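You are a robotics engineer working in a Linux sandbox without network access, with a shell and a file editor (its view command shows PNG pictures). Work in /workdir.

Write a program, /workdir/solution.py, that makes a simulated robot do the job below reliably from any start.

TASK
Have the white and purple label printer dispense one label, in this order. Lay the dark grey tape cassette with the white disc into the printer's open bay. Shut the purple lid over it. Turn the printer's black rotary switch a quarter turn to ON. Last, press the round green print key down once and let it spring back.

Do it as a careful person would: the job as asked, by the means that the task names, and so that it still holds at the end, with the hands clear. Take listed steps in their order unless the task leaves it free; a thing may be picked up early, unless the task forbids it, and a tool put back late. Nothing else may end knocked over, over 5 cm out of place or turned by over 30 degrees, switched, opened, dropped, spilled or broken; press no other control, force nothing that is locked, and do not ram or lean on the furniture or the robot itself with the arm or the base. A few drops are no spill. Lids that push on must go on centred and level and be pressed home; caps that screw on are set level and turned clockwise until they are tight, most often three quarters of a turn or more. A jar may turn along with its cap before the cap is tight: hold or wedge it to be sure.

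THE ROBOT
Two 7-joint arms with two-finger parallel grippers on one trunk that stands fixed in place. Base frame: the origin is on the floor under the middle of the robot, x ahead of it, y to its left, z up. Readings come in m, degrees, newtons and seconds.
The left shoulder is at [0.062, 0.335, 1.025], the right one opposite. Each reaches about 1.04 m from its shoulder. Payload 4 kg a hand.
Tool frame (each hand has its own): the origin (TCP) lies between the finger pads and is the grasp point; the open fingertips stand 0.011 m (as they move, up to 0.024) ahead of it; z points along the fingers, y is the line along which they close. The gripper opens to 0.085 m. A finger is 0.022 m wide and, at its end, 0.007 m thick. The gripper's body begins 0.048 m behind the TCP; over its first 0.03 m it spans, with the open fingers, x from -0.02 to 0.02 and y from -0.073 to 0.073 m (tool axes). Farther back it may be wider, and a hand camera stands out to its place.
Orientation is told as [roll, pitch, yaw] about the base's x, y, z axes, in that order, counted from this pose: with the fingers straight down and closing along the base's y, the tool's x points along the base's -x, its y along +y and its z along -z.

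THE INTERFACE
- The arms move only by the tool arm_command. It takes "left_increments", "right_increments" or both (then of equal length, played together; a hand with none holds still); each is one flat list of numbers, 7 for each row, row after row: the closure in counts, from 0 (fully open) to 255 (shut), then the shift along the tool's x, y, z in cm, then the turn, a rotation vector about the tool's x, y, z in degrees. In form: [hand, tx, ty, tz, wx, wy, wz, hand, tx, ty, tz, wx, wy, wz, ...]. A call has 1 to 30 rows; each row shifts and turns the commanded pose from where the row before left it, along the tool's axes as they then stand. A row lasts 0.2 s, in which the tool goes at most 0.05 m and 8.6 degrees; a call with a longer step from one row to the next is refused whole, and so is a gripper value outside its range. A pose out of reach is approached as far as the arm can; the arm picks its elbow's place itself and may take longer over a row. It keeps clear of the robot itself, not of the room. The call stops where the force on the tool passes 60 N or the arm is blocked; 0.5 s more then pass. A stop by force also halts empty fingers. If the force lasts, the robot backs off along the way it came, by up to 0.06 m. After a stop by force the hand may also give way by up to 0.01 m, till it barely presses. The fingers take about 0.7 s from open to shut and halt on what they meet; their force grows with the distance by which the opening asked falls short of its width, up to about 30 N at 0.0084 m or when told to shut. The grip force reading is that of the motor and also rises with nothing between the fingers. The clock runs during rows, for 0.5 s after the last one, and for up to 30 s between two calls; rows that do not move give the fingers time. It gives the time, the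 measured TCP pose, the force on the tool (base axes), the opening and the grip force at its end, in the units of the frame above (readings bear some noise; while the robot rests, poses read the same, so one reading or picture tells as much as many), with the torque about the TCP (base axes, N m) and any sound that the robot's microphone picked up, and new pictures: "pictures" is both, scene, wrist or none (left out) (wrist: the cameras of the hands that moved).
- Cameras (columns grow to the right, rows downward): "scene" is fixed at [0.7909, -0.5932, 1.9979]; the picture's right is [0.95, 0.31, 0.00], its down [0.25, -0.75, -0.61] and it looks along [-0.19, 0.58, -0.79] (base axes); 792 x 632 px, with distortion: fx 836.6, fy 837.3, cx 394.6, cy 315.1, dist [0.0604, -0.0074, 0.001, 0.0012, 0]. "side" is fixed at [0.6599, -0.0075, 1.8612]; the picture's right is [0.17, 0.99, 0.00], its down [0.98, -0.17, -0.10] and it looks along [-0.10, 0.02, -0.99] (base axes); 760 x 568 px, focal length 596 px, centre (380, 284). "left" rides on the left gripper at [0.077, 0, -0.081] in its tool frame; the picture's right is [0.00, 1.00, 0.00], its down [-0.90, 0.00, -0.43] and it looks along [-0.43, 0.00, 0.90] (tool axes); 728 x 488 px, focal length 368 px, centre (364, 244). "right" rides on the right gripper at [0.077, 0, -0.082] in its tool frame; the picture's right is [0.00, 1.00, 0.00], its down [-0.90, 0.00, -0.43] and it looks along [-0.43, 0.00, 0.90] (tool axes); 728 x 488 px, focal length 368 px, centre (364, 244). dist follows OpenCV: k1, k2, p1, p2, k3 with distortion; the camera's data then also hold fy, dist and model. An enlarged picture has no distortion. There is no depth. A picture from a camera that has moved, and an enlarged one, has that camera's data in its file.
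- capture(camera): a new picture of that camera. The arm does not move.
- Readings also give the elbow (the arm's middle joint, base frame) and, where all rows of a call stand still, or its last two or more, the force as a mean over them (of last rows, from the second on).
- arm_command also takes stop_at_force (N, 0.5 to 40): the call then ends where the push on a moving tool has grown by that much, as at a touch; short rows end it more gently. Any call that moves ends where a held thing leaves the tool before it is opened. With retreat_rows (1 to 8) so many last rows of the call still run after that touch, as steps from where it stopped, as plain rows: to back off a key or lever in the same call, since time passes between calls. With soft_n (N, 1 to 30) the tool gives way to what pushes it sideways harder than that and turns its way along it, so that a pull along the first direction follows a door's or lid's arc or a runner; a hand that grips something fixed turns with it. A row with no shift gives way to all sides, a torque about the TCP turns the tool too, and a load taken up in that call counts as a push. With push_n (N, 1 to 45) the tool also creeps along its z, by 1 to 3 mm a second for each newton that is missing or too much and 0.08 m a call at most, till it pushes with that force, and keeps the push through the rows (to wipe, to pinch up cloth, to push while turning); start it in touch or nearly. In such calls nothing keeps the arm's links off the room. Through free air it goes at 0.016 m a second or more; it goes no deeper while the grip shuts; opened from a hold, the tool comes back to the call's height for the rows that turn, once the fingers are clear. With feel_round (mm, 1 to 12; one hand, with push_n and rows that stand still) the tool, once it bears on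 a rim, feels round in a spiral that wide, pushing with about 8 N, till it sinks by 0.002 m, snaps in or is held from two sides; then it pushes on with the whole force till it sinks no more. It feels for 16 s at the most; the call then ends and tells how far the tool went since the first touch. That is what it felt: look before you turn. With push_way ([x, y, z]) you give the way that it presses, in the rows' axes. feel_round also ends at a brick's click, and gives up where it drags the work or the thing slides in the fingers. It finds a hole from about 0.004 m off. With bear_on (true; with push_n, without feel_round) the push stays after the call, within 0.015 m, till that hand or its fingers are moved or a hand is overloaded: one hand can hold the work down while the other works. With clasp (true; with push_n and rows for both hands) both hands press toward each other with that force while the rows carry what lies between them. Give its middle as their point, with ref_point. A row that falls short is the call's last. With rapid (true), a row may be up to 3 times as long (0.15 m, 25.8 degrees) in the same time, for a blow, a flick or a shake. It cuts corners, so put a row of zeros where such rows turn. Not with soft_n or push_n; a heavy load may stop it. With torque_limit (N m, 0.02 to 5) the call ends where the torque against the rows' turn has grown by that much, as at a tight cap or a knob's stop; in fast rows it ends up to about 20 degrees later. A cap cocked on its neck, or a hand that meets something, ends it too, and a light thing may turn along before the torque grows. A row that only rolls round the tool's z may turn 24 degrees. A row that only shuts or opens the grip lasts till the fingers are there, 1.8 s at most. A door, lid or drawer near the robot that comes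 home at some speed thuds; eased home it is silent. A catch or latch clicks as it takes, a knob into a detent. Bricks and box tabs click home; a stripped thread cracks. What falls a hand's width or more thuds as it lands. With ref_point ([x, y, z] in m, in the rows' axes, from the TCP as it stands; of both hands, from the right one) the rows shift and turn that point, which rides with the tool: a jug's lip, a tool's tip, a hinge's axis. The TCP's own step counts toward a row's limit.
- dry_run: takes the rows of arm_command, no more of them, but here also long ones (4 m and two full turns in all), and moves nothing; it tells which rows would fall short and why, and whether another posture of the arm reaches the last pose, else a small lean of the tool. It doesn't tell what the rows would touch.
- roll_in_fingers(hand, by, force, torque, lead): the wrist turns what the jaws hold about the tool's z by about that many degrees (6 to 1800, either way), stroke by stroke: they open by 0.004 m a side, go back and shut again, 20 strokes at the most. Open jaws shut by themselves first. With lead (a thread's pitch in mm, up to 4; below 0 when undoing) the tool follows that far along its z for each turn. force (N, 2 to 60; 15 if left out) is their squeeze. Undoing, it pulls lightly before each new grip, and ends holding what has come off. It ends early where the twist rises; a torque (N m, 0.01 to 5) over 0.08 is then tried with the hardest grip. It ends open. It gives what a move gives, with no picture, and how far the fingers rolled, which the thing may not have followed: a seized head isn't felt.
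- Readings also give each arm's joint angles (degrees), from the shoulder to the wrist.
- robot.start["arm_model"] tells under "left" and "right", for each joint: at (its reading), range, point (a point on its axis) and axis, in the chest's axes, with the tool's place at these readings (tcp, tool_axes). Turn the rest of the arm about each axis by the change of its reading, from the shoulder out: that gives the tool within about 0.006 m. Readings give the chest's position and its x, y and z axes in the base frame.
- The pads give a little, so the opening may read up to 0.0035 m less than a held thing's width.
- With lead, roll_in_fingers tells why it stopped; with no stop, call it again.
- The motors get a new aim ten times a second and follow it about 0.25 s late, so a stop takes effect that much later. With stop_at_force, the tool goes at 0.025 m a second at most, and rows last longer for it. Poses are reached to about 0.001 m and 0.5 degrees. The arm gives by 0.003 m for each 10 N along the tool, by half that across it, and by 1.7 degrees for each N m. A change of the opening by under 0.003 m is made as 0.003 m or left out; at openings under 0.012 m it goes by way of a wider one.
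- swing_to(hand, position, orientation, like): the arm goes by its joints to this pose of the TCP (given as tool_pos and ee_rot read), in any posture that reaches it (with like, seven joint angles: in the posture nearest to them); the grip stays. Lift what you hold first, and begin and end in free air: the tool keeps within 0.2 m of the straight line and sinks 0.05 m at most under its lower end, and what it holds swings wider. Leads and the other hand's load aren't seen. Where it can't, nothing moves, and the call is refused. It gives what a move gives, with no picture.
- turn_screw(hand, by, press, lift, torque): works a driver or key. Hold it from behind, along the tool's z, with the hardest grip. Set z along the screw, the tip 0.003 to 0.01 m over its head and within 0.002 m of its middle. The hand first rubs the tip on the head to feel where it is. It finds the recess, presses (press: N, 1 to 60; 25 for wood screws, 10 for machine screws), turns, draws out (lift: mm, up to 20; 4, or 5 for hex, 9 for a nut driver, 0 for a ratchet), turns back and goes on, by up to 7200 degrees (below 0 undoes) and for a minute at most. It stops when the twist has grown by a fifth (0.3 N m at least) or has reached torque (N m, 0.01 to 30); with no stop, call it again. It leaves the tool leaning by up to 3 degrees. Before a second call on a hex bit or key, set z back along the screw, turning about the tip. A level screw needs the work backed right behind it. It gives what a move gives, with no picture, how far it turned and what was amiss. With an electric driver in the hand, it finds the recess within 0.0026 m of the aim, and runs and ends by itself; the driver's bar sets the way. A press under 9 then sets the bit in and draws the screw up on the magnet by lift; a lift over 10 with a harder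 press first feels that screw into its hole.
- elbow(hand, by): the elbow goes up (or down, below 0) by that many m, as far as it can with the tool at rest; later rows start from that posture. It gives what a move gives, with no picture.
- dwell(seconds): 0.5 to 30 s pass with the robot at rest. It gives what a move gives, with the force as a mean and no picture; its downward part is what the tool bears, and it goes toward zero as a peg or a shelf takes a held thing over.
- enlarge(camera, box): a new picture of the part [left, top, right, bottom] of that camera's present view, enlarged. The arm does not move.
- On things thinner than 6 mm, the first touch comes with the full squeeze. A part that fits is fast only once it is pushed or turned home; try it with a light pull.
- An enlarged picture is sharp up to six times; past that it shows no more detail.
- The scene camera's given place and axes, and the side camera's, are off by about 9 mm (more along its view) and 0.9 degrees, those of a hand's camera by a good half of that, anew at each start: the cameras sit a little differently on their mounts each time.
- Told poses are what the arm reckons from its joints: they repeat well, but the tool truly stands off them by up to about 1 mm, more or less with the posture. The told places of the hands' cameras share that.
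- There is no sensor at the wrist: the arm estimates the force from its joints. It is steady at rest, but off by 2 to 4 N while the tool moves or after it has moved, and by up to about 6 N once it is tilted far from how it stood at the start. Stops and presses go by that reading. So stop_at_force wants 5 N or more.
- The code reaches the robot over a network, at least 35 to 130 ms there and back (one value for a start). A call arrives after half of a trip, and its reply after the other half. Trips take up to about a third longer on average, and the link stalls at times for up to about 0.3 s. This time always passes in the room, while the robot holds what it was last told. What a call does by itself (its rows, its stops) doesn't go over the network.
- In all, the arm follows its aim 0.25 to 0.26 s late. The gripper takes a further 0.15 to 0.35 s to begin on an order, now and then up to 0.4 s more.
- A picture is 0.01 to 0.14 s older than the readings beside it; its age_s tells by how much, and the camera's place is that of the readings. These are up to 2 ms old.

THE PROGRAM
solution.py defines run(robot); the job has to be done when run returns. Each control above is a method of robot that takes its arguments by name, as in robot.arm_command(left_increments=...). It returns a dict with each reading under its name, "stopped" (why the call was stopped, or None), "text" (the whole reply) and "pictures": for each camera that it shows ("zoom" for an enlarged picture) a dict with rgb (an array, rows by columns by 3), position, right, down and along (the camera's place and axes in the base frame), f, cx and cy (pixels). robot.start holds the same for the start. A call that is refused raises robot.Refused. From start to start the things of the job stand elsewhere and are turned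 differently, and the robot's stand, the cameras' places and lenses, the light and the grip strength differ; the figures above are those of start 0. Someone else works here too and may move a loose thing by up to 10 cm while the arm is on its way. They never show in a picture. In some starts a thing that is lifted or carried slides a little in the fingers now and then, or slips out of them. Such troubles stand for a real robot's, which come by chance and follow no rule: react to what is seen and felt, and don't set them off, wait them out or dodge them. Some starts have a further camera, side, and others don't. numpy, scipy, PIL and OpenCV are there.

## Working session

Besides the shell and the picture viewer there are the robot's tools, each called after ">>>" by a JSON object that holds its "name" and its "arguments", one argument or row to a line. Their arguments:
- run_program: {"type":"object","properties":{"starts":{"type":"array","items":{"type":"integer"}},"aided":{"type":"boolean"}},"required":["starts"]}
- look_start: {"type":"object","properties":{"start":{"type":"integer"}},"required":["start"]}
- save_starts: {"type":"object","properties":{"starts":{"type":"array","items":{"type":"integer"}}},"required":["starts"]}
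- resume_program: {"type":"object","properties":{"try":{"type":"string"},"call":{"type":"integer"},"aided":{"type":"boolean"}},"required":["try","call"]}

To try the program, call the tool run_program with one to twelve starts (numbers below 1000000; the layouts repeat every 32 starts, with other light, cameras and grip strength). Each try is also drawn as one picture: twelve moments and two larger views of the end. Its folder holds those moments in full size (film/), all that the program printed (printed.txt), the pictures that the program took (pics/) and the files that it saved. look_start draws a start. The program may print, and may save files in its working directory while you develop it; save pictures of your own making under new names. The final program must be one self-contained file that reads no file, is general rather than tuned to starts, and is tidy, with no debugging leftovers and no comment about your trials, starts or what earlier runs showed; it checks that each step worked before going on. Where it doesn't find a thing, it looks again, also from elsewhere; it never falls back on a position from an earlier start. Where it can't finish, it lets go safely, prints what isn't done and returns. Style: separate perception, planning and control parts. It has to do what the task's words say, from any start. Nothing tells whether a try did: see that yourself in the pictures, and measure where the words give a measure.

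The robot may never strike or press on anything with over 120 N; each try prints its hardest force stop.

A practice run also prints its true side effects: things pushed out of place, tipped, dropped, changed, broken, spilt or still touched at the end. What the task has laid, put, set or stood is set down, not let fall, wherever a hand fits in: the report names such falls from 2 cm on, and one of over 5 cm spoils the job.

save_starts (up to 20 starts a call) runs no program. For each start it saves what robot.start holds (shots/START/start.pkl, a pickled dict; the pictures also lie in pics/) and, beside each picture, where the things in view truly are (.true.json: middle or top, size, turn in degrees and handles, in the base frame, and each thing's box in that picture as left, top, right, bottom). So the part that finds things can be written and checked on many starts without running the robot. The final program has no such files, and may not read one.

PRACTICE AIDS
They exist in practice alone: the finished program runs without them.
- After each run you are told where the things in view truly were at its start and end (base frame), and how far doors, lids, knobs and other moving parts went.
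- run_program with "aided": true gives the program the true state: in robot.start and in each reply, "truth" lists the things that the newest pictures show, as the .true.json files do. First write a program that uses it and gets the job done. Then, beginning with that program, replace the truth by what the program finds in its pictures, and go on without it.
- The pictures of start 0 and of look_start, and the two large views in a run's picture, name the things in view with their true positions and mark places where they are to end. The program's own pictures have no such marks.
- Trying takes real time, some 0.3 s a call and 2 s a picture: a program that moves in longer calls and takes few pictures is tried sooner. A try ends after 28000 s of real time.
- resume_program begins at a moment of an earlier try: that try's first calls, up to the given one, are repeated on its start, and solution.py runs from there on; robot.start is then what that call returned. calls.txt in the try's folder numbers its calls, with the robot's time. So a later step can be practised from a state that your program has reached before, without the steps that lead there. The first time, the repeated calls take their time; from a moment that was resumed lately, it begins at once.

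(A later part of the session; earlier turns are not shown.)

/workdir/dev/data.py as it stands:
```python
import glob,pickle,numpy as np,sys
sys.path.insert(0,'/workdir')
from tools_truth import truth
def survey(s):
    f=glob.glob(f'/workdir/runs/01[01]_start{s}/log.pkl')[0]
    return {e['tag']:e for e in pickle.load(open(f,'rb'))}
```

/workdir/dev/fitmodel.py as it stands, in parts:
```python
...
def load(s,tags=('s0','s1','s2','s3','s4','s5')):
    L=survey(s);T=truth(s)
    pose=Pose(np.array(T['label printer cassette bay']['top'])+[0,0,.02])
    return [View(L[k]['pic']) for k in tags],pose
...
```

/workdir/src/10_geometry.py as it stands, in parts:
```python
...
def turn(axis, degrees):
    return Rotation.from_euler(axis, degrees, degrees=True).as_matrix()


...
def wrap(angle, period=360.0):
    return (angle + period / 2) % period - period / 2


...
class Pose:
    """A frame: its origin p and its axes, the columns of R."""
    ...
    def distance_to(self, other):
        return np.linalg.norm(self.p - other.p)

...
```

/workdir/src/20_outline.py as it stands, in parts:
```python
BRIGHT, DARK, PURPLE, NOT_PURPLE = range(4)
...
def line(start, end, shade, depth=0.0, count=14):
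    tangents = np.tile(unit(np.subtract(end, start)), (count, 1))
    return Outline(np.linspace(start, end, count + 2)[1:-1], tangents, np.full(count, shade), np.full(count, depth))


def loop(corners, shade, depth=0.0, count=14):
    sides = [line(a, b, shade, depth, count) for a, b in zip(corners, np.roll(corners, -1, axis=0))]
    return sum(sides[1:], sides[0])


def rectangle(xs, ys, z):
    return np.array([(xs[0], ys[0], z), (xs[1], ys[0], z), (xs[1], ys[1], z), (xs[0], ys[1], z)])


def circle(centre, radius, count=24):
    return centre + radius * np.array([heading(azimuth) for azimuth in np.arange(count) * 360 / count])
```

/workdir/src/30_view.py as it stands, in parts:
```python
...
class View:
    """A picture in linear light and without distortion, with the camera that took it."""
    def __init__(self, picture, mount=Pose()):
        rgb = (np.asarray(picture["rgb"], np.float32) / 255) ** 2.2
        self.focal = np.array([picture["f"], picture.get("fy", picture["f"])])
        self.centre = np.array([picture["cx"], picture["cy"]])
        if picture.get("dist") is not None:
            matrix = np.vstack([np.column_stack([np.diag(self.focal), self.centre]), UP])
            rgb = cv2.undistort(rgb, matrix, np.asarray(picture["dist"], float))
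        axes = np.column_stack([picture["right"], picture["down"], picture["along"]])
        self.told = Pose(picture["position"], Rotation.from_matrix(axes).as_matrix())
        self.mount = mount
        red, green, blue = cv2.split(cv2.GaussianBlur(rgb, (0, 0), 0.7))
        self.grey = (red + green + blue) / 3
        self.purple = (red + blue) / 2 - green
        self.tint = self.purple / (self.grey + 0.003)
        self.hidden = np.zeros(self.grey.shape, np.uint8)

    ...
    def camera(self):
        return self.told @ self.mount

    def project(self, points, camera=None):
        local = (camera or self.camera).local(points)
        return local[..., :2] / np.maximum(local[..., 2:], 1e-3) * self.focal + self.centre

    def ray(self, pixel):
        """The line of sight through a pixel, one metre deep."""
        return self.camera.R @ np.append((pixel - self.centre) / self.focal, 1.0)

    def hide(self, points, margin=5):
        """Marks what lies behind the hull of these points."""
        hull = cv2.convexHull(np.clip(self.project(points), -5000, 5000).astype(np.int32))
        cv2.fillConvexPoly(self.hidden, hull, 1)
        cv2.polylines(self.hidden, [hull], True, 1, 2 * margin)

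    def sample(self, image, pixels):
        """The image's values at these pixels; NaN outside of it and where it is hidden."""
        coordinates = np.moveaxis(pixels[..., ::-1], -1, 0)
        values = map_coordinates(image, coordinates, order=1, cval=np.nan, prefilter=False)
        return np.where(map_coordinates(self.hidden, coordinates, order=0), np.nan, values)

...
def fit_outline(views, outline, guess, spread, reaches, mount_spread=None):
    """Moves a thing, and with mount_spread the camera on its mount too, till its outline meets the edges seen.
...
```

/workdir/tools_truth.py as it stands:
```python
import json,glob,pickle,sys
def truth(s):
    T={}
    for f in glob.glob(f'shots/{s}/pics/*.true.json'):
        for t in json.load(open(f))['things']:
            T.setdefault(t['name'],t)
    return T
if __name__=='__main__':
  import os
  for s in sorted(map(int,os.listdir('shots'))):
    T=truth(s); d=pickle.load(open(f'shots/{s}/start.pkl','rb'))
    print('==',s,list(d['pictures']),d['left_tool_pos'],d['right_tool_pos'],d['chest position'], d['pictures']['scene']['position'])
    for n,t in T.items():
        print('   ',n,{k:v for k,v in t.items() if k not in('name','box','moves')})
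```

View /workdir/v/m7.png

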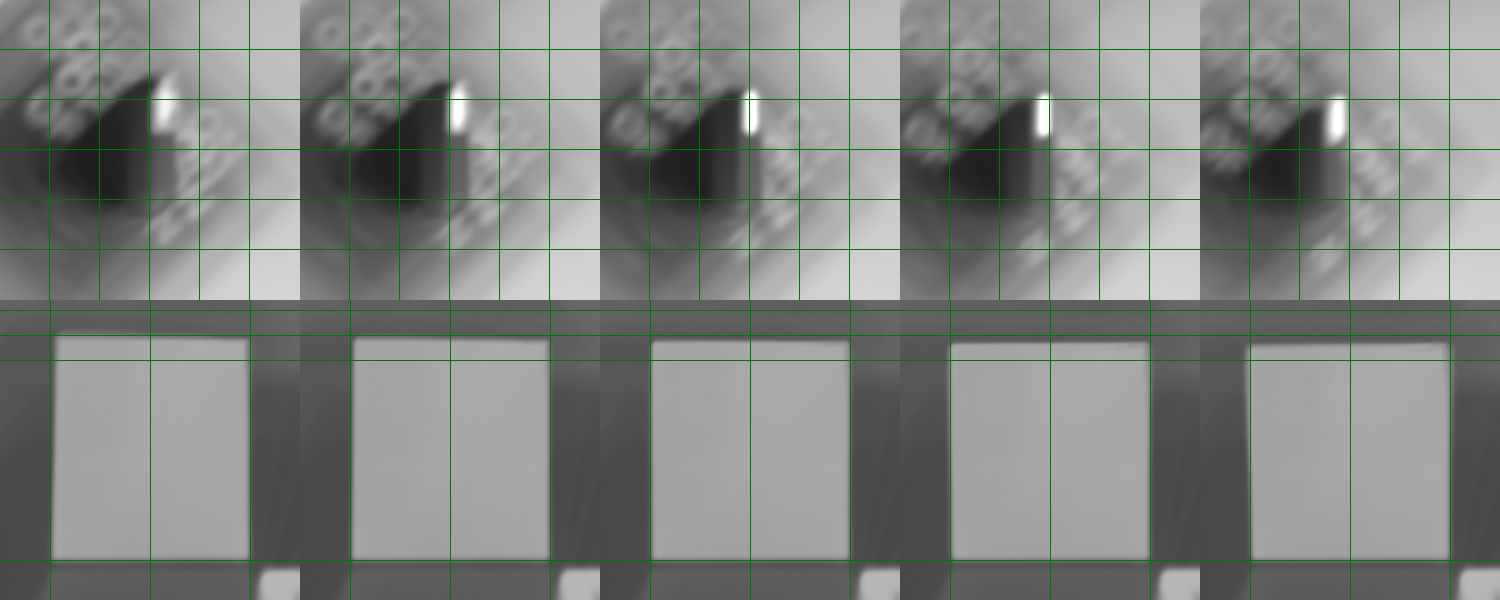

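View /workdir/v/m8.png

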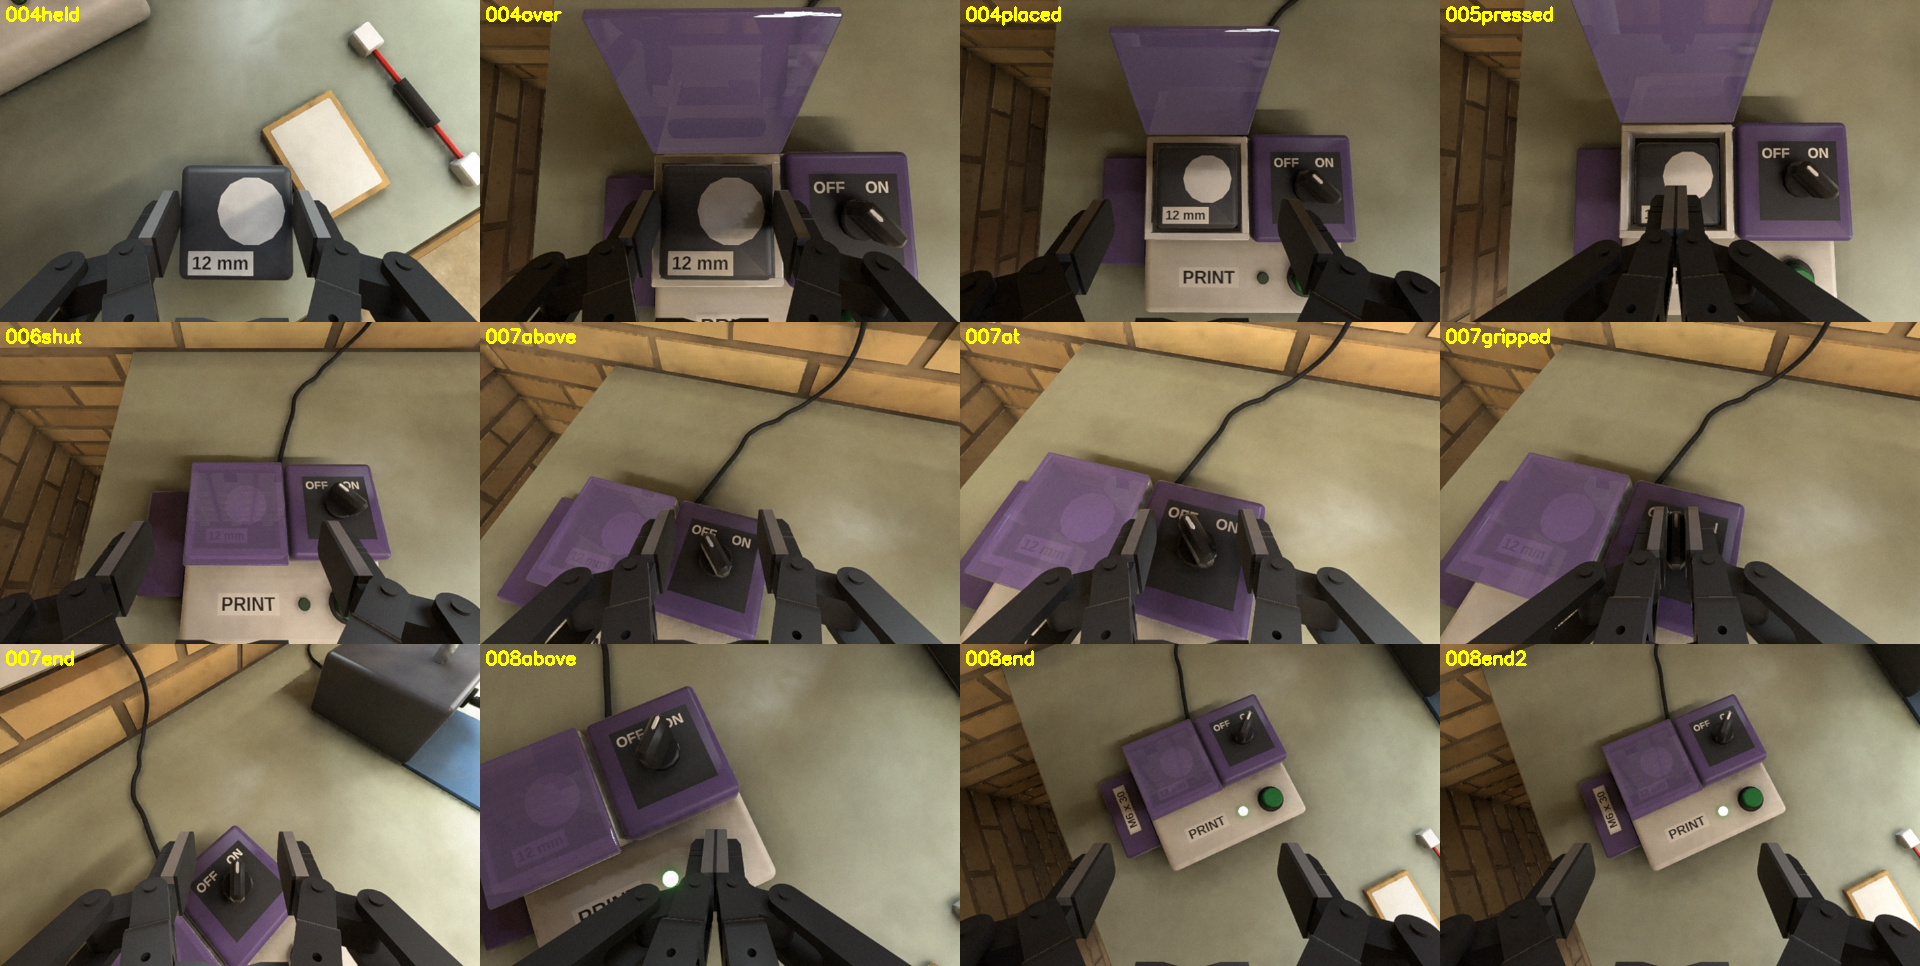

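```bash
cd /workdir && cat >> src/20_outline.py <<'E'
@dataclass
class Pattern:
    """Points of a thing where a picture should show some quality (marked) and where not (plain)."""

    marked: np.ndarray
    plain: np.ndarray


def grid(xs, ys, zs):
    return np.stack(np.meshgrid(xs, ys, zs), axis=-1).reshape(-1, 3).astype(float)


E
cat > src/25_things.py <<'E'
# -------------------------------------------------------- shapes of the things

# The printer's frame: origin in the middle of the bay's rim, x toward the lid's hinge, z up.
TABLE_LEVEL = -0.06
BAY_FLOOR = -0.02
BAY_HALF_WIDTH = 0.034
PRINTER_FRONT = -0.105
PRINTER_MIDDLE = np.array([-0.025, -0.035, 0.0])
HINGE = np.array([0.041, 0.0, 0.002])
LID_LENGTH = 0.088
LID_OPEN = 110.0
LID_CATCH = np.array([-0.04, 0.0, 0.0046])
SWITCH_PIVOT = np.array([0.0, -0.085, 0.0])
SWITCH_SKIRT = 0.009
SWITCH_ON = -45.0
KEY_TOP = np.array([-0.075, -0.09, -0.013])
KEY_RADIUS = 0.0102
KEY_TRAVEL = 0.005
LAMP = np.array([-0.0746, -0.0548, -0.022])
TRAY = grid(np.linspace(-0.06, 0.016, 12), np.linspace(0.056, 0.082, 6), [-0.037])

# Boxes (low corner, high corner): body, tray, bay, switch block, switch, key.
PRINTER_BOXES = np.array([
    [(-0.105, -0.125, -0.06), (0.045, 0.047, -0.025)],
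    [(-0.075, 0.045, -0.06), (0.03, 0.09, -0.037)],
    [(-0.04, -0.04, -0.06), (0.043, 0.04, 0.0)],
    [(-0.042, -0.125, -0.06), (0.042, -0.045, 0.001)],
    [(-0.014, -0.099, 0.0), (0.014, -0.071, 0.03)],
    [(-0.09, -0.105, -0.06), (-0.06, -0.075, -0.012)],
])
OPEN_LID_BOX = np.array([[(0.039, -0.04, 0.0), (0.075, 0.04, 0.09)]])

PRINTER_OUTLINE = (
    loop(rectangle((-0.0277, 0.0269), (-0.1119, -0.0571), 0.0009), NOT_PURPLE)
    + line((0.0406, -0.12, -0.0015), (0.0406, -0.055, -0.0015), PURPLE)
    + line((-0.035, -0.1213, -0.0015), (0.035, -0.1213, -0.0015), PURPLE, depth=0.016)
    + line((0.0267, 0.065, -0.037), (0.0267, 0.085, -0.037), PURPLE, count=6)
    + line((0.02, 0.0857, -0.037), (-0.068, 0.0857, -0.037), PURPLE)
    + loop(circle((-0.0748, -0.0897, -0.0129), KEY_RADIUS), NOT_PURPLE, count=1)
    + loop(circle((-0.0748, -0.0897, -0.0215), 0.0147), DARK, depth=0.0027, count=1))
OPEN_PRINTER_OUTLINE = (
    PRINTER_OUTLINE
    + loop(circle(LAMP, 0.0049, 12), DARK, depth=0.002, count=1)
    + line((0.0386, -0.038, -0.0002), (0.0386, 0.038, -0.0002), BRIGHT)
    + line((0.03, 0.0384, -0.0002), (-0.038, 0.0384, -0.0002), BRIGHT)
    + line((-0.038, -0.0397, -0.0002), (0.038, -0.0397, -0.0002), BRIGHT)
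    + line((-0.0345, 0.032, -0.0002), (-0.0345, -0.032, -0.0002), DARK))
PRINTER_PATTERN = Pattern(
    marked=np.vstack([loop(rectangle((-0.035, 0.034), (-0.117, -0.051), 0), PURPLE, count=3).points,
                      grid([-0.05, -0.02, 0.01], [0.065, 0.078], [-0.037])]),
    plain=np.vstack([grid([-0.016, 0.016], [-0.101, -0.069], [0]),
                     grid([-0.095, -0.065], [-0.115, -0.06, -0.02, 0.025], [-0.025]),
                     grid([-0.02, 0.02], [-0.14, 0.11], [-0.02]), grid([0.055], [-0.11, -0.08], [0])]))
SWITCH_PATTERN = Pattern(marked=grid([0.005, 0.0065, 0.008, 0.0095], [0], [0.0285]),
                         plain=grid([-0.004, 0.001, 0.005, 0.008], [-0.003, 0.003], [0.0285]))

# The cassette's frame: origin in its middle, z toward the side with the disc.
CASSETTE_WIDTH = 0.062
CASSETTE_HEIGHT = 0.016
CASSETTE_BODY = grid([-0.031, 0.031], [-0.031, 0.031], [-0.008, 0.008])
DISC_CENTRE = np.array([0.008, 0.006, 0.006])
DISC_RADIUS = 0.0182
CASSETTE_OUTLINE = (loop(circle(DISC_CENTRE, DISC_RADIUS, 14), BRIGHT, count=2)
                    + loop(rectangle((-0.0252, 0.0091), (-0.0271, -0.0149), 0.0061), BRIGHT, count=7))
CASSETTE_PATTERN = Pattern(
    marked=np.vstack([circle(DISC_CENTRE, 0.014, 6),
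                      grid(np.linspace(-0.023, 0.007, 7), [-0.0255, -0.0165], [0.006])]),
    plain=np.vstack([grid([-0.024, -0.016], [-0.009, 0.001, 0.011, 0.022], [0.006]),
                     grid([0.014, 0.023], [-0.024, -0.016], [0.006]), grid([-0.008, 0.025], [0.025], [0.006])]))

# The hand, in the tool frame.
FULL_OPENING = 0.085
PAD_HALF_WIDTH = 0.011
WRIST_BEHIND = 0.3095
HAND_BODY = [grid([-0.06, 0.0], [-0.04, 0.04], [-0.125, -0.09]), grid([0.0, 0.1], [-0.045, 0.045], [-0.165, -0.08]),
             np.vstack([circle((0, 0, z), 0.047, 8) for z in (-0.085, -0.2)])]


def closure_for(opening):
    return round(np.interp(opening, [0, 0.013, 0.045, 0.0625, 0.0745, FULL_OPENING], [255, 215, 120, 70, 32, 0]))


def fingertip(opening):
    """How far the fingertips stand ahead of the TCP."""
    return np.interp(opening, [0, 0.013, 0.04, 0.0625, FULL_OPENING], [0.0241, 0.0246, 0.0228, 0.0183, 0.0111])


def low_corner(opening):
    """Midway between the fingertips' lower corners, which lead a leaning hand."""
    return np.array([-PAD_HALF_WIDTH, 0.0, fingertip(opening)])


def finger_parts(opening):
    """The corner points of the fingers' convex parts."""
    y, z = opening / 2, fingertip(opening)
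    pad = [(y, z), (y + 0.008, z), (y + 0.014, z - 0.018), (y + 0.028, z - 0.05), (y, z - 0.06)]
    links = [(y - 0.004, z - 0.045), (y + 0.028, z - 0.045), (max(0.062, y + 0.031), -0.065), (0.06, -0.09),
             (0.02, -0.09)]
    return [np.array([(x, side * y, z) for x in (-half, half) for y, z in profile])
            for side in (-1, 1) for half, profile in ((PAD_HALF_WIDTH, pad), (0.02, links))]


def lid_point(angle, radius):
    return HINGE + radius * np.array([-np.cos(np.radians(angle)), 0.0, np.sin(np.radians(angle))])


E
cat > src/35_find.py <<'E'
def pattern_scores(view, quality, pattern, origins, turns):
    """How well the pattern fits (1 at best) for each origin and turn; quality is an image from 0 to 1."""
    def mean(points):
        placed = origins[:, None, None] + np.einsum("tij,nj->tni", turns, points)
        return np.nan_to_num(view.sample(quality, view.project(placed)) - 0.5).mean(axis=-1)

    return mean(pattern.marked) - mean(pattern.plain)


def best_placement(view, quality, pattern, anchor, pixel, depths, turns):
    """The best score and pose of a thing whose anchor point is seen at this pixel."""
    origins = view.camera.p + np.outer(depths, view.ray(pixel))
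    scores = pattern_scores(view, quality, Pattern(pattern.marked - anchor, pattern.plain - anchor), origins, turns)
    i, k = np.unravel_index(np.argmax(scores), scores.shape)
    return scores[i, k], Pose(origins[i] - turns[k] @ anchor, turns[k])


def round_spots(view, image, levels, least_fill):
    """Centre and long diameter of each oval that stands out of the image at one of these levels."""
    spots = []
    for level in levels:
        mask = ((image > level) & (view.hidden == 0)).astype(np.uint8)
        for contour in cv2.findContours(mask, cv2.RETR_LIST, cv2.CHAIN_APPROX_NONE)[0]:
            if not 16 <= len(contour) <= 600:
                continue
            centre, axes, _ = cv2.fitEllipse(cv2.convexHull(contour) if len(contour) > 60 else contour) \
                if len(cv2.convexHull(contour)) >= 5 else ((0, 0), (1, 9), 0)
            fill = -cv2.contourArea(contour, oriented=True) / (np.pi / 4 * axes[0] * axes[1] + 1)
            known = any(np.hypot(*(spot - centre)) < 0.2 * size < 0.25 * max(axes) for spot, size in spots)
            if least_fill < fill < 1.1 and min(axes) > 0.45 * max(axes) and not known:
                spots.append((np.array(centre), max(axes) + 1))
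    return spots


LEVEL_TURNS = turn("z", np.arange(0, 360, 4)[:, None])


def track_printer(views, guess, outline, height_spread=0.0, mount_spread=None):
    """Fits the printer's outline near a guess: the purple edges first, as they can't be mistaken."""
    spread = [0.02, 0.02, height_spread, 0, 0, 0.1]
    scale = views[0].focal[0] / views[0].camera.distance_to(guess)
    reaches = np.maximum(scale * np.array([0.012, 0.006, 0.003]), 2.5)
    rough = fit_outline(views, outline[outline.shade >= PURPLE], guess, spread, reaches, mount_spread)
    fit = fit_outline(views, outline, rough.pose, spread, (4, 2.5), mount_spread)
    return fit if fit.share > 0.6 and fit.count >= 45 else None


def find_printer(view, outline):
    """Seeks the printer in the whole picture, starting from its green key."""
    candidates = [best_placement(view, view.purpleness, PRINTER_PATTERN, KEY_TOP, pixel,
                                 2 * KEY_RADIUS * view.focal[0] / size * np.geomspace(0.75, 1.5, 25), LEVEL_TURNS)
                  for pixel, size in round_spots(view, view.greenness, (0.5, 0.8), 0.7)]
    for score, pose in sorted(candidates, key=lambda candidate: -candidate[0])[:3]:
        fit = score > 0.35 and track_printer([view], pose, outline, height_spread=0.05)
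        if fit:
            return fit.pose
    return None


def track_cassette(view, guess):
    """Fits the cassette's disc and label near a guess."""
    scale = view.focal[0] / view.camera.distance_to(guess)
    reaches = np.maximum(scale * np.array([0.005, 0.002, 0.001, 0.0]), 2.5)
    fit = fit_outline([view], CASSETTE_OUTLINE, guess, [0.01, 0.01, 0.01, 0.15, 0.15, 0.1], reaches)
    return fit.pose if fit.share > 0.85 and fit.count >= 38 else None


def find_cassette(view):
    """Seeks the cassette in the whole picture, lying level or aslant, starting from its white disc."""
    slopes = [np.eye(3)] + [turn("z", way) @ turn("y", slope) @ turn("z", -way)
                            for slope in (22, 42) for way in range(0, 360, 45)]
    candidates = []
    for pixel, size in round_spots(view, view.grey, np.geomspace(0.04, 0.8, 8), 0.88):
        white = view.grey[tuple(np.clip(pixel[::-1].astype(int), 0, np.array(view.grey.shape) - 1))]
        whiteness = np.clip(view.grey / (0.35 * white + 1e-3) - 0.6, 0, 1)
        depths = 2 * DISC_RADIUS * view.focal[0] / size * np.geomspace(0.9, 1.35, 8)
        for slope in slopes:
            score, pose = best_placement(view, whiteness, CASSETTE_PATTERN, DISC_CENTRE, pixel, depths,
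                                         slope @ LEVEL_TURNS)
            candidates.append((score - 0.002 * pose.slope, pose))
            if score < 0.45 and pose.slope == 0:
                break
    for score, pose in sorted(candidates, key=lambda candidate: -candidate[0])[:6]:
        pose = score > 0.6 and track_cassette(view, pose)
        if pose:
            return pose
    return None


def lid_angle(view, printer):
    """The angle at which the lid's free edge parts purple from what lies beyond it, or None."""
    def contrast(angle):
        inside, outside = (view.sample(view.purpleness, view.project(printer.at(points + across))) for points, across in (
            (np.array([lid_point(angle, r) for r in (0.02, 0.05, 0.07, LID_LENGTH - 0.003)])[:, None], grid([0], [-0.034, 0, 0.034], [0])),
            (np.array([lid_point(angle, LID_LENGTH + 0.004)])[:, None], grid([0], [-0.03, -0.015, 0, 0.015, 0.03], [0]))))
        return np.nan_to_num(inside - 0.5).mean() - np.nan_to_num(outside - 0.5).mean()

    angles = np.arange(0, LID_OPEN + 5)
    scores = np.array([contrast(angle) for angle in angles])
    return angles, scores


def switch_bearing(view, printer):
    """Where the white mark on the switch points, in the printer's frame, or None."""
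    bearings = np.arange(-60.0, 61.0)
    white = np.nanmax(view.sample(view.grey, view.project(printer.at(SWITCH_PIVOT + circle((0, 0, 0.0285), 0.007, 60)))),
                      initial=0.02)
    scores = pattern_scores(view, np.clip(view.grey / white, 0, 1), SWITCH_PATTERN, printer.at([SWITCH_PIVOT]),
                            printer.R @ turn("z", bearings[:, None]))[0]
    return bearings[np.argmax(scores)], scores.max()


def lamp_lit(view, printer):
    lamp, deck = (np.mean(view.sample(view.grey, view.project(printer.at(points))))
                  for points in (circle(LAMP, 0.002, 4), circle(LAMP, 0.011, 8)))
    return lamp / deck


def label_out(view, printer):
    """Whether something pale lies on the purple tray."""
    purpleness, grey = (view.sample(image, view.project(printer.at(TRAY))) for image in (view.purpleness, view.grey))
    bare = np.nanmedian(grey[purpleness > 0.5]) if np.any(purpleness > 0.5) else np.inf
    return np.mean((purpleness < 0.3) & (grey > 3 * bare))


E
python3 - <<'E'
s=open('/workdir/src/30_view.py').read()
s=s.replace('''        self.tint = self.purple / (self.grey + 0.003)
''','''        self.purpleness = np.clip((np.minimum(red, blue) - green) / (self.grey + 0.003) / 0.3, 0, 1)
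        self.greenness = (green - np.maximum(red, blue)) / (self.grey + 0.003)
''')
open('/workdir/src/30_view.py','w').write(s)
E
cat > dev/pl.py <<'E'
import sys,time;sys.path.insert(0,'/workdir/dev')
for f in ('00_head','10_geometry','20_outline','25_things','30_view','35_find'): exec(open(f'/workdir/src/{f}.py').read())
from data import *
def hview(e,mount=Pose()):
    v=View(e['pic'],mount)
    for part in finger_parts(e['w']): v.hide(Pose(e['p'],e['R']).at(part),8)
    return v
E
cat > dev/t2.py <<'E'
from pl import *
t0=time.time();st={}
for s in range(20):
    T=truth(s);bay=np.array(T['label printer cassette bay']['top'])+[0,0,.02];c=T['tape cassette']
    d=pickle.load(open(f'shots/{s}/start.pkl','rb'));L=survey(s)
    V={k:View(p) for k,p in d['pictures'].items()};V.update({k:hview(L[k]) for k in('over','s0','s3','c0','c1')})
    row=''
    for k,v in V.items():
        p=find_printer(v,OPEN_PRINTER_OUTLINE);q=find_cassette(v)
        row+=f' {k}:'+('-' if p is None else f'{np.linalg.norm(p.p-bay)*1e3:.0f},{p.yaw:.0f}')+'/'+('-' if q is None else f"{np.linalg.norm(q.p-c['centre'])*1e3:.0f},{wrap(q.yaw-c['yaw']):.0f}")
    print(s,row)
print(time.time()-t0)
E
python3 dev/t2.py
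```

```text
0  scene:30,-1/44,-1 right:-/8,-0 left:15,1/6,-1 side:19,1/12,1 over:6,-0/- s0:7,-0/- s3:7,0/- c0:-/6,-0 c1:-/7,-0
1  scene:35,1/29,0 right:12,-0/15,-1 left:5,-0/- side:21,-0/9,-0 over:6,0/6,-0 s0:6,0/- s3:7,0/- c0:-/7,-0 c1:-/7,-0
2  scene:13,-0/16,-0 right:8,-0/- left:8,1/27,2 side:13,0/24,1 over:5,0/3,0 s0:4,0/- s3:4,0/- c0:-/4,0 c1:-/4,-0
3  scene:14,0/15,1 right:7,0/- left:5,0/7,1 side:17,0/8,1 over:7,0/5,1 s0:5,0/- s3:6,0/- c0:-/6,1 c1:-/5,1
4  scene:8,0/11,0 right:13,-0/10,1 left:12,-0/15,1 side:16,-0/12,0 over:14,-0/13,0 s0:12,-0/- s3:12,0/- c0:13,0/12,0 c1:-/11,0
5  scene:16,-0/11,-0 right:-/36,0 left:11,1/76,4 side:12,-0/29,-1 over:6,-0/7,0 s0:5,-0/6,-0 s3:4,0/- c0:4,0/6,0 c1:-/6,-0
6  scene:15,-1/60,-0 right:16,0/11,0 left:15,0/8,0 side:7,-0/13,0 over:8,0/9,0 s0:7,0/2142,-88 s3:7,0/1249,-10 c0:-/7,0 c1:-/8,0
7  scene:6,-0/34,-1 right:19,-1/12,-1 left:12,-1/10,-0 side:14,0/20,-0 over:9,-0/9,-0 s0:8,-1/1797,-109 s3:8,-1/1782,-124 c0:-/7,-1 c1:-/7,-1
8  scene:14,1/24,-0 right:5,-1/- left:8,-0/4,-0 side:13,-0/20,1 over:2,-0/1,-0 s0:2,-0/- s3:2,0/- c0:-/2,-0 c1:-/3,-0
9  scene:31,1/38,0 right:18,-0/12,-0 left:6,-1/3,-1 side:13,0/21,0 over:5,-0/11,1 s0:4,-0/- s3:4,-0/- c0:-/4,-1 c1:-/3,-1
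10  scene:12,-0/28,-2 right:8,-1/6,-1 left:8,-1/12,-0 side:12,-0/37,1 over:6,-1/9,-1 s0:8,-1/- s3:8,-1/- c0:-/9,-1 c1:-/9,-1
11  scene:12,0/21,0 right:-/2,-0 left:20,6/- side:7,-1/16,-0 over:7,0/6,0 s0:6,-0/- s3:7,0/- c0:-/6,0 c1:-/6,0
12  scene:19,1/27,3 right:-/- left:12,1/9,0 side:12,0/25,1 over:8,-0/7,-0 s0:7,-0/- s3:7,0/- c0:-/6,0 c1:7,0/6,0
13  scene:34,-1/33,-1 right:13,-0/- left:12,0/5,1 side:12,0/6,-0 over:6,0/6,-0 s0:6,0/- s3:5,-0/2034,128 c0:-/5,0 c1:-/6,0
14  scene:16,0/61,2 right:-/8,1 left:17,0/13,-0 side:19,-0/10,1 over:9,-0/13,-0 s0:11,-0/- s3:11,-0/2004,171 c0:-/12,0 c1:-/13,0
15  scene:9,0/9,1 right:-/- left:16,1/265,-5 side:12,0/33,1 over:8,0/8,1 s0:8,0/9,1 s3:8,1/9,1 c0:7,0/7,1 c1:7,0/9,1
16  scene:24,1/22,0 right:-/13,-0 left:12,-0/8,-1 side:24,0/8,-0 over:11,-1/9,-1 s0:9,-0/- s3:9,-0/1976,-74 c0:-/8,-1 c1:-/8,-1
17  scene:17,0/26,1 right:13,1/- left:11,0/5,1 side:15,-0/12,1 over:11,0/6,1 s0:9,0/- s3:9,0/1933,166 c0:-/7,1 c1:-/7,1
18  scene:11,-1/25,-0 right:-/- left:14,-0/9,-0 side:3,0/13,0 over:9,-0/9,-0 s0:8,-1/7,-1 s3:8,-1/- c0:7,-0/7,-1 c1:-/7,-1
19  scene:14,0/29,1 right:9,0/9,0 left:6,0/6,-0 side:20,-1/11,-1 over:8,-0/5,-0 s0:6,-0/- s3:6,-0/- c0:-/6,-0 c1:-/6,-0
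27.35954737663269
```

```bash
cd /workdir && ls -la . src dev runs && cat src/00_head.py src/10_geometry.py src/20_outline.py
```

```text
.:
total 48
drwxr-xr-x  9 agent agent 4096 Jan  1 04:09 .
drwxr-xr-x 22 root  root  4096 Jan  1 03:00 ..
drwxr-xr-x  2 agent agent 4096 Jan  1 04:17 dev
drwxr-xr-x  2 agent agent 4096 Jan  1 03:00 pics
drwxr-xr-x 30 agent agent 4096 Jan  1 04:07 runs
drwxr-xr-x 22 agent agent 4096 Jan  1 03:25 shots
-rw-r--r--  1 agent agent 5787 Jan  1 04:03 solution.py
drwxr-xr-x  2 agent agent 4096 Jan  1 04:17 src
drwxr-xr-x  3 agent agent 4096 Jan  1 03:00 start0
-rw-r--r--  1 agent agent  598 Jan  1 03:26 tools_truth.py
drwxr-xr-x  2 agent agent 4096 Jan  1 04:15 v

dev:
total 140
drwxr-xr-x 2 agent agent 4096 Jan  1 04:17 .
drwxr-xr-x 9 agent agent 4096 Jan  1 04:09 ..
-rw-r--r-- 1 agent agent 2430 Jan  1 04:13 _t.py
-rw-r--r-- 1 agent agent 2014 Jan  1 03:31 ba0.py
-rw-r--r-- 1 agent agent  947 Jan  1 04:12 cas1.py
-rw-r--r-- 1 agent agent 2273 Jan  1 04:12 cas2.py
-rw-r--r-- 1 agent agent 1237 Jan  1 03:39 common.py
-rw-r--r-- 1 agent agent  230 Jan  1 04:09 data.py
-rw-r--r-- 1 agent agent 1677 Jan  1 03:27 e1.py
-rw-r--r-- 1 agent agent 1086 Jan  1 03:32 e2.py
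-rw-r--r-- 1 agent agent 2229 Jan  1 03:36 e3.py
-rw-r--r-- 1 agent agent  557 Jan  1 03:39 e4.py
-rw-r--r-- 1 agent agent 1561 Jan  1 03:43 e5.py
-rw-r--r-- 1 agent agent  843 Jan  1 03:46 e6.py
-rw-r--r-- 1 agent agent  846 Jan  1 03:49 e7.py
-rw-r--r-- 1 agent agent 1594 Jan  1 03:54 e8.py
-rw-r--r-- 1 agent agent 2697 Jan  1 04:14 fit2.pkl
-rw-r--r-- 1 agent agent 2256 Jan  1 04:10 fit2.py
-rw-r--r-- 1 agent agent  927 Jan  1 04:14 fit3.py
-rw-r--r-- 1 agent agent 1360 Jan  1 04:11 fit4.py
-rw-r--r-- 1 agent agent 3568 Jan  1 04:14 fitmodel.py
-rw-r--r-- 1 agent agent 1492 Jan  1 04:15 knob1.py
-rw-r--r-- 1 agent agent  163 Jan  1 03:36 last.sh
-rw-r--r-- 1 agent agent 3089 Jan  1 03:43 lib.py
-rw-r--r-- 1 agent agent  176 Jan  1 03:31 m1.npy
-rw-r--r-- 1 agent agent  495 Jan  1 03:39 mont.py
-rw-r--r-- 1 agent agent 3362 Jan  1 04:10 mounts0.pkl
-rw-r--r-- 1 agent agent 6542 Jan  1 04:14 mounts1.pkl
-rw-r--r-- 1 agent agent 1493 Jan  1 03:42 ov.py
-rw-r--r-- 1 agent agent  792 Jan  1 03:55 ovh.py
-rw-r--r-- 1 agent agent  336 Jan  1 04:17 pl.py
-rw-r--r-- 1 agent agent 1461 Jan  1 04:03 s1.py
-rw-r--r-- 1 agent agent  910 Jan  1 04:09 t1.py
-rw-r--r-- 1 agent agent  673 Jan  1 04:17 t2.py

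runs:
total 120
drwxr-xr-x 30 agent agent 4096 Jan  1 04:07 .
drwxr-xr-x  9 agent agent 4096 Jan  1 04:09 ..
drwxr-xr-x  4 agent agent 4096 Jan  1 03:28 002_start1
drwxr-xr-x  4 agent agent 4096 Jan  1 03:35 003_start1
drwxr-xr-x  4 agent agent 4096 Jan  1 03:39 004_start1
drwxr-xr-x  4 agent agent 4096 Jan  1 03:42 005_start1
drwxr-xr-x  4 agent agent 4096 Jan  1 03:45 006_start1
drwxr-xr-x  4 agent agent 4096 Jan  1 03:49 007_start1
drwxr-xr-x  4 agent agent 4096 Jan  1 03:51 008_start1
drwxr-xr-x  4 agent agent 4096 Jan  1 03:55 009_start3
drwxr-xr-x  4 agent agent 4096 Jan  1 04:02 010_start0
drwxr-xr-x  4 agent agent 4096 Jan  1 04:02 010_start1
drwxr-xr-x  4 agent agent 4096 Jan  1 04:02 010_start2
drwxr-xr-x  4 agent agent 4096 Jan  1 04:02 010_start3
drwxr-xr-x  4 agent agent 4096 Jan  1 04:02 010_start4
drwxr-xr-x  4 agent agent 4096 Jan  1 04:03 010_start5
drwxr-xr-x  4 agent agent 4096 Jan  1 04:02 010_start6
drwxr-xr-x  4 agent agent 4096 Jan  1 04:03 010_start7
drwxr-xr-x  4 agent agent 4096 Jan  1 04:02 010_start8
drwxr-xr-x  4 agent agent 4096 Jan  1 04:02 010_start9
drwxr-xr-x  4 agent agent 4096 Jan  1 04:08 011_start10
drwxr-xr-x  4 agent agent 4096 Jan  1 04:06 011_start11
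drwxr-xr-x  4 agent agent 4096 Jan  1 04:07 011_start12
drwxr-xr-x  4 agent agent 4096 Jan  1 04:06 011_start13
drwxr-xr-x  4 agent agent 4096 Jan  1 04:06 011_start14
drwxr-xr-x  4 agent agent 4096 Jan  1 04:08 011_start15
drwxr-xr-x  4 agent agent 4096 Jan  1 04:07 011_start16
drwxr-xr-x  4 agent agent 4096 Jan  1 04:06 011_start17
drwxr-xr-x  4 agent agent 4096 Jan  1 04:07 011_start18
drwxr-xr-x  4 agent agent 4096 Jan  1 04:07 011_start19

src:
total 44
drwxr-xr-x 2 agent agent 4096 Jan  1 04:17 .
drwxr-xr-x 9 agent agent 4096 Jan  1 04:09 ..
-rw-r--r-- 1 agent agent  249 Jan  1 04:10 00_head.py
-rw-r--r-- 1 agent agent 1977 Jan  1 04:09 10_geometry.py
-rw-r--r-- 1 agent agent 1644 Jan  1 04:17 20_outline.py
-rw-r--r-- 1 agent agent 5129 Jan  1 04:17 25_things.py
-rw-r--r-- 1 agent agent 6155 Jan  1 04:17 30_view.py
-rw-r--r-- 1 agent agent 6676 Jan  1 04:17 35_find.py
"""Makes the label printer dispense one label: cassette in, lid shut, switch on, print key."""

from dataclasses import dataclass

import cv2
import numpy as np
from scipy.ndimage import map_coordinates
from scipy.spatial.transform import Rotation

# ------------------------------------------------------------------ geometry

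UP = np.array([0.0, 0.0, 1.0])


def turn(axis, degrees):
    return Rotation.from_euler(axis, degrees, degrees=True).as_matrix()


def unit(vectors):
    return vectors / np.linalg.norm(vectors, axis=-1, keepdims=True)


def wrap(angle, period=360.0):
    return (angle + period / 2) % period - period / 2


def heading(azimuth):
    return np.array([np.cos(np.radians(azimuth)), np.sin(np.radians(azimuth)), 0.0])


class Pose:
    """A frame: its origin p and its axes, the columns of R."""

    def __init__(self, p=(0.0, 0.0, 0.0), R=np.eye(3)):
        self.p, self.R = np.array(p, float), np.array(R, float)

    def __matmul__(self, other):
        return Pose(self.at(other.p), self.R @ other.R)

    def at(self, points):
        return np.asarray(points) @ self.R.T + self.p

    def local(self, points):
        return (np.asarray(points) - self.p) @ self.R

    def inverse(self):
        return Pose(-self.p @ self.R, self.R.T)

    def shifted(self, shift):
        return Pose(self.p + shift, self.R)

    def raised(self, height):
        return self.shifted(height * UP)

    def nudged(self, twist):
        """Shifted and turned along its own axes (m, rad)."""
        return self @ Pose(twist[:3], Rotation.from_rotvec(twist[3:]).as_matrix())

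    def angle_to(self, other):
        return np.degrees(Rotation.from_matrix(self.R.T @ other.R).magnitude())

    def distance_to(self, other):
        return np.linalg.norm(self.p - other.p)

    @property
    def yaw(self):
        return np.degrees(np.arctan2(self.R[1, 0], self.R[0, 0]))

    @property
    def slope(self):
        return np.degrees(np.arccos(np.clip(self.R[2, 2], -1, 1)))


def lean(azimuth, tilt, roll=0.0):
    """Tool axes with the camera on top and the fingers tilted from straight down toward azimuth."""
    return turn("z", azimuth) @ turn("y", -tilt) @ np.diag([1.0, -1.0, -1.0]) @ turn("z", roll)


BRIGHT, DARK, PURPLE, NOT_PURPLE = range(4)


@dataclass
class Outline:
    """Points along a thing's edges, counterclockwise as seen from above.

    shade tells how the inside looks against the outside. Where an edge tops an upright wall of
    some depth, the wall's foot bounds the thing when that side is in sight.
    """

    points: np.ndarray
    tangents: np.ndarray
    shade: np.ndarray
    depth: np.ndarray

    def __add__(self, other):
        return Outline(*(np.concatenate(pair) for pair in zip(vars(self).values(), vars(other).values())))

    def __getitem__(self, chosen):
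        return Outline(*(field[chosen] for field in vars(self).values()))


def line(start, end, shade, depth=0.0, count=14):
    tangents = np.tile(unit(np.subtract(end, start)), (count, 1))
    return Outline(np.linspace(start, end, count + 2)[1:-1], tangents, np.full(count, shade), np.full(count, depth))


def loop(corners, shade, depth=0.0, count=14):
    sides = [line(a, b, shade, depth, count) for a, b in zip(corners, np.roll(corners, -1, axis=0))]
    return sum(sides[1:], sides[0])


def rectangle(xs, ys, z):
    return np.array([(xs[0], ys[0], z), (xs[1], ys[0], z), (xs[1], ys[1], z), (xs[0], ys[1], z)])


def circle(centre, radius, count=24):
    return centre + radius * np.array([heading(azimuth) for azimuth in np.arange(count) * 360 / count])


@dataclass
class Pattern:
    """Points of a thing where a picture should show some quality (marked) and where not (plain)."""

    marked: np.ndarray
    plain: np.ndarray


def grid(xs, ys, zs):
    return np.stack(np.meshgrid(xs, ys, zs), axis=-1).reshape(-1, 3).astype(float)
```

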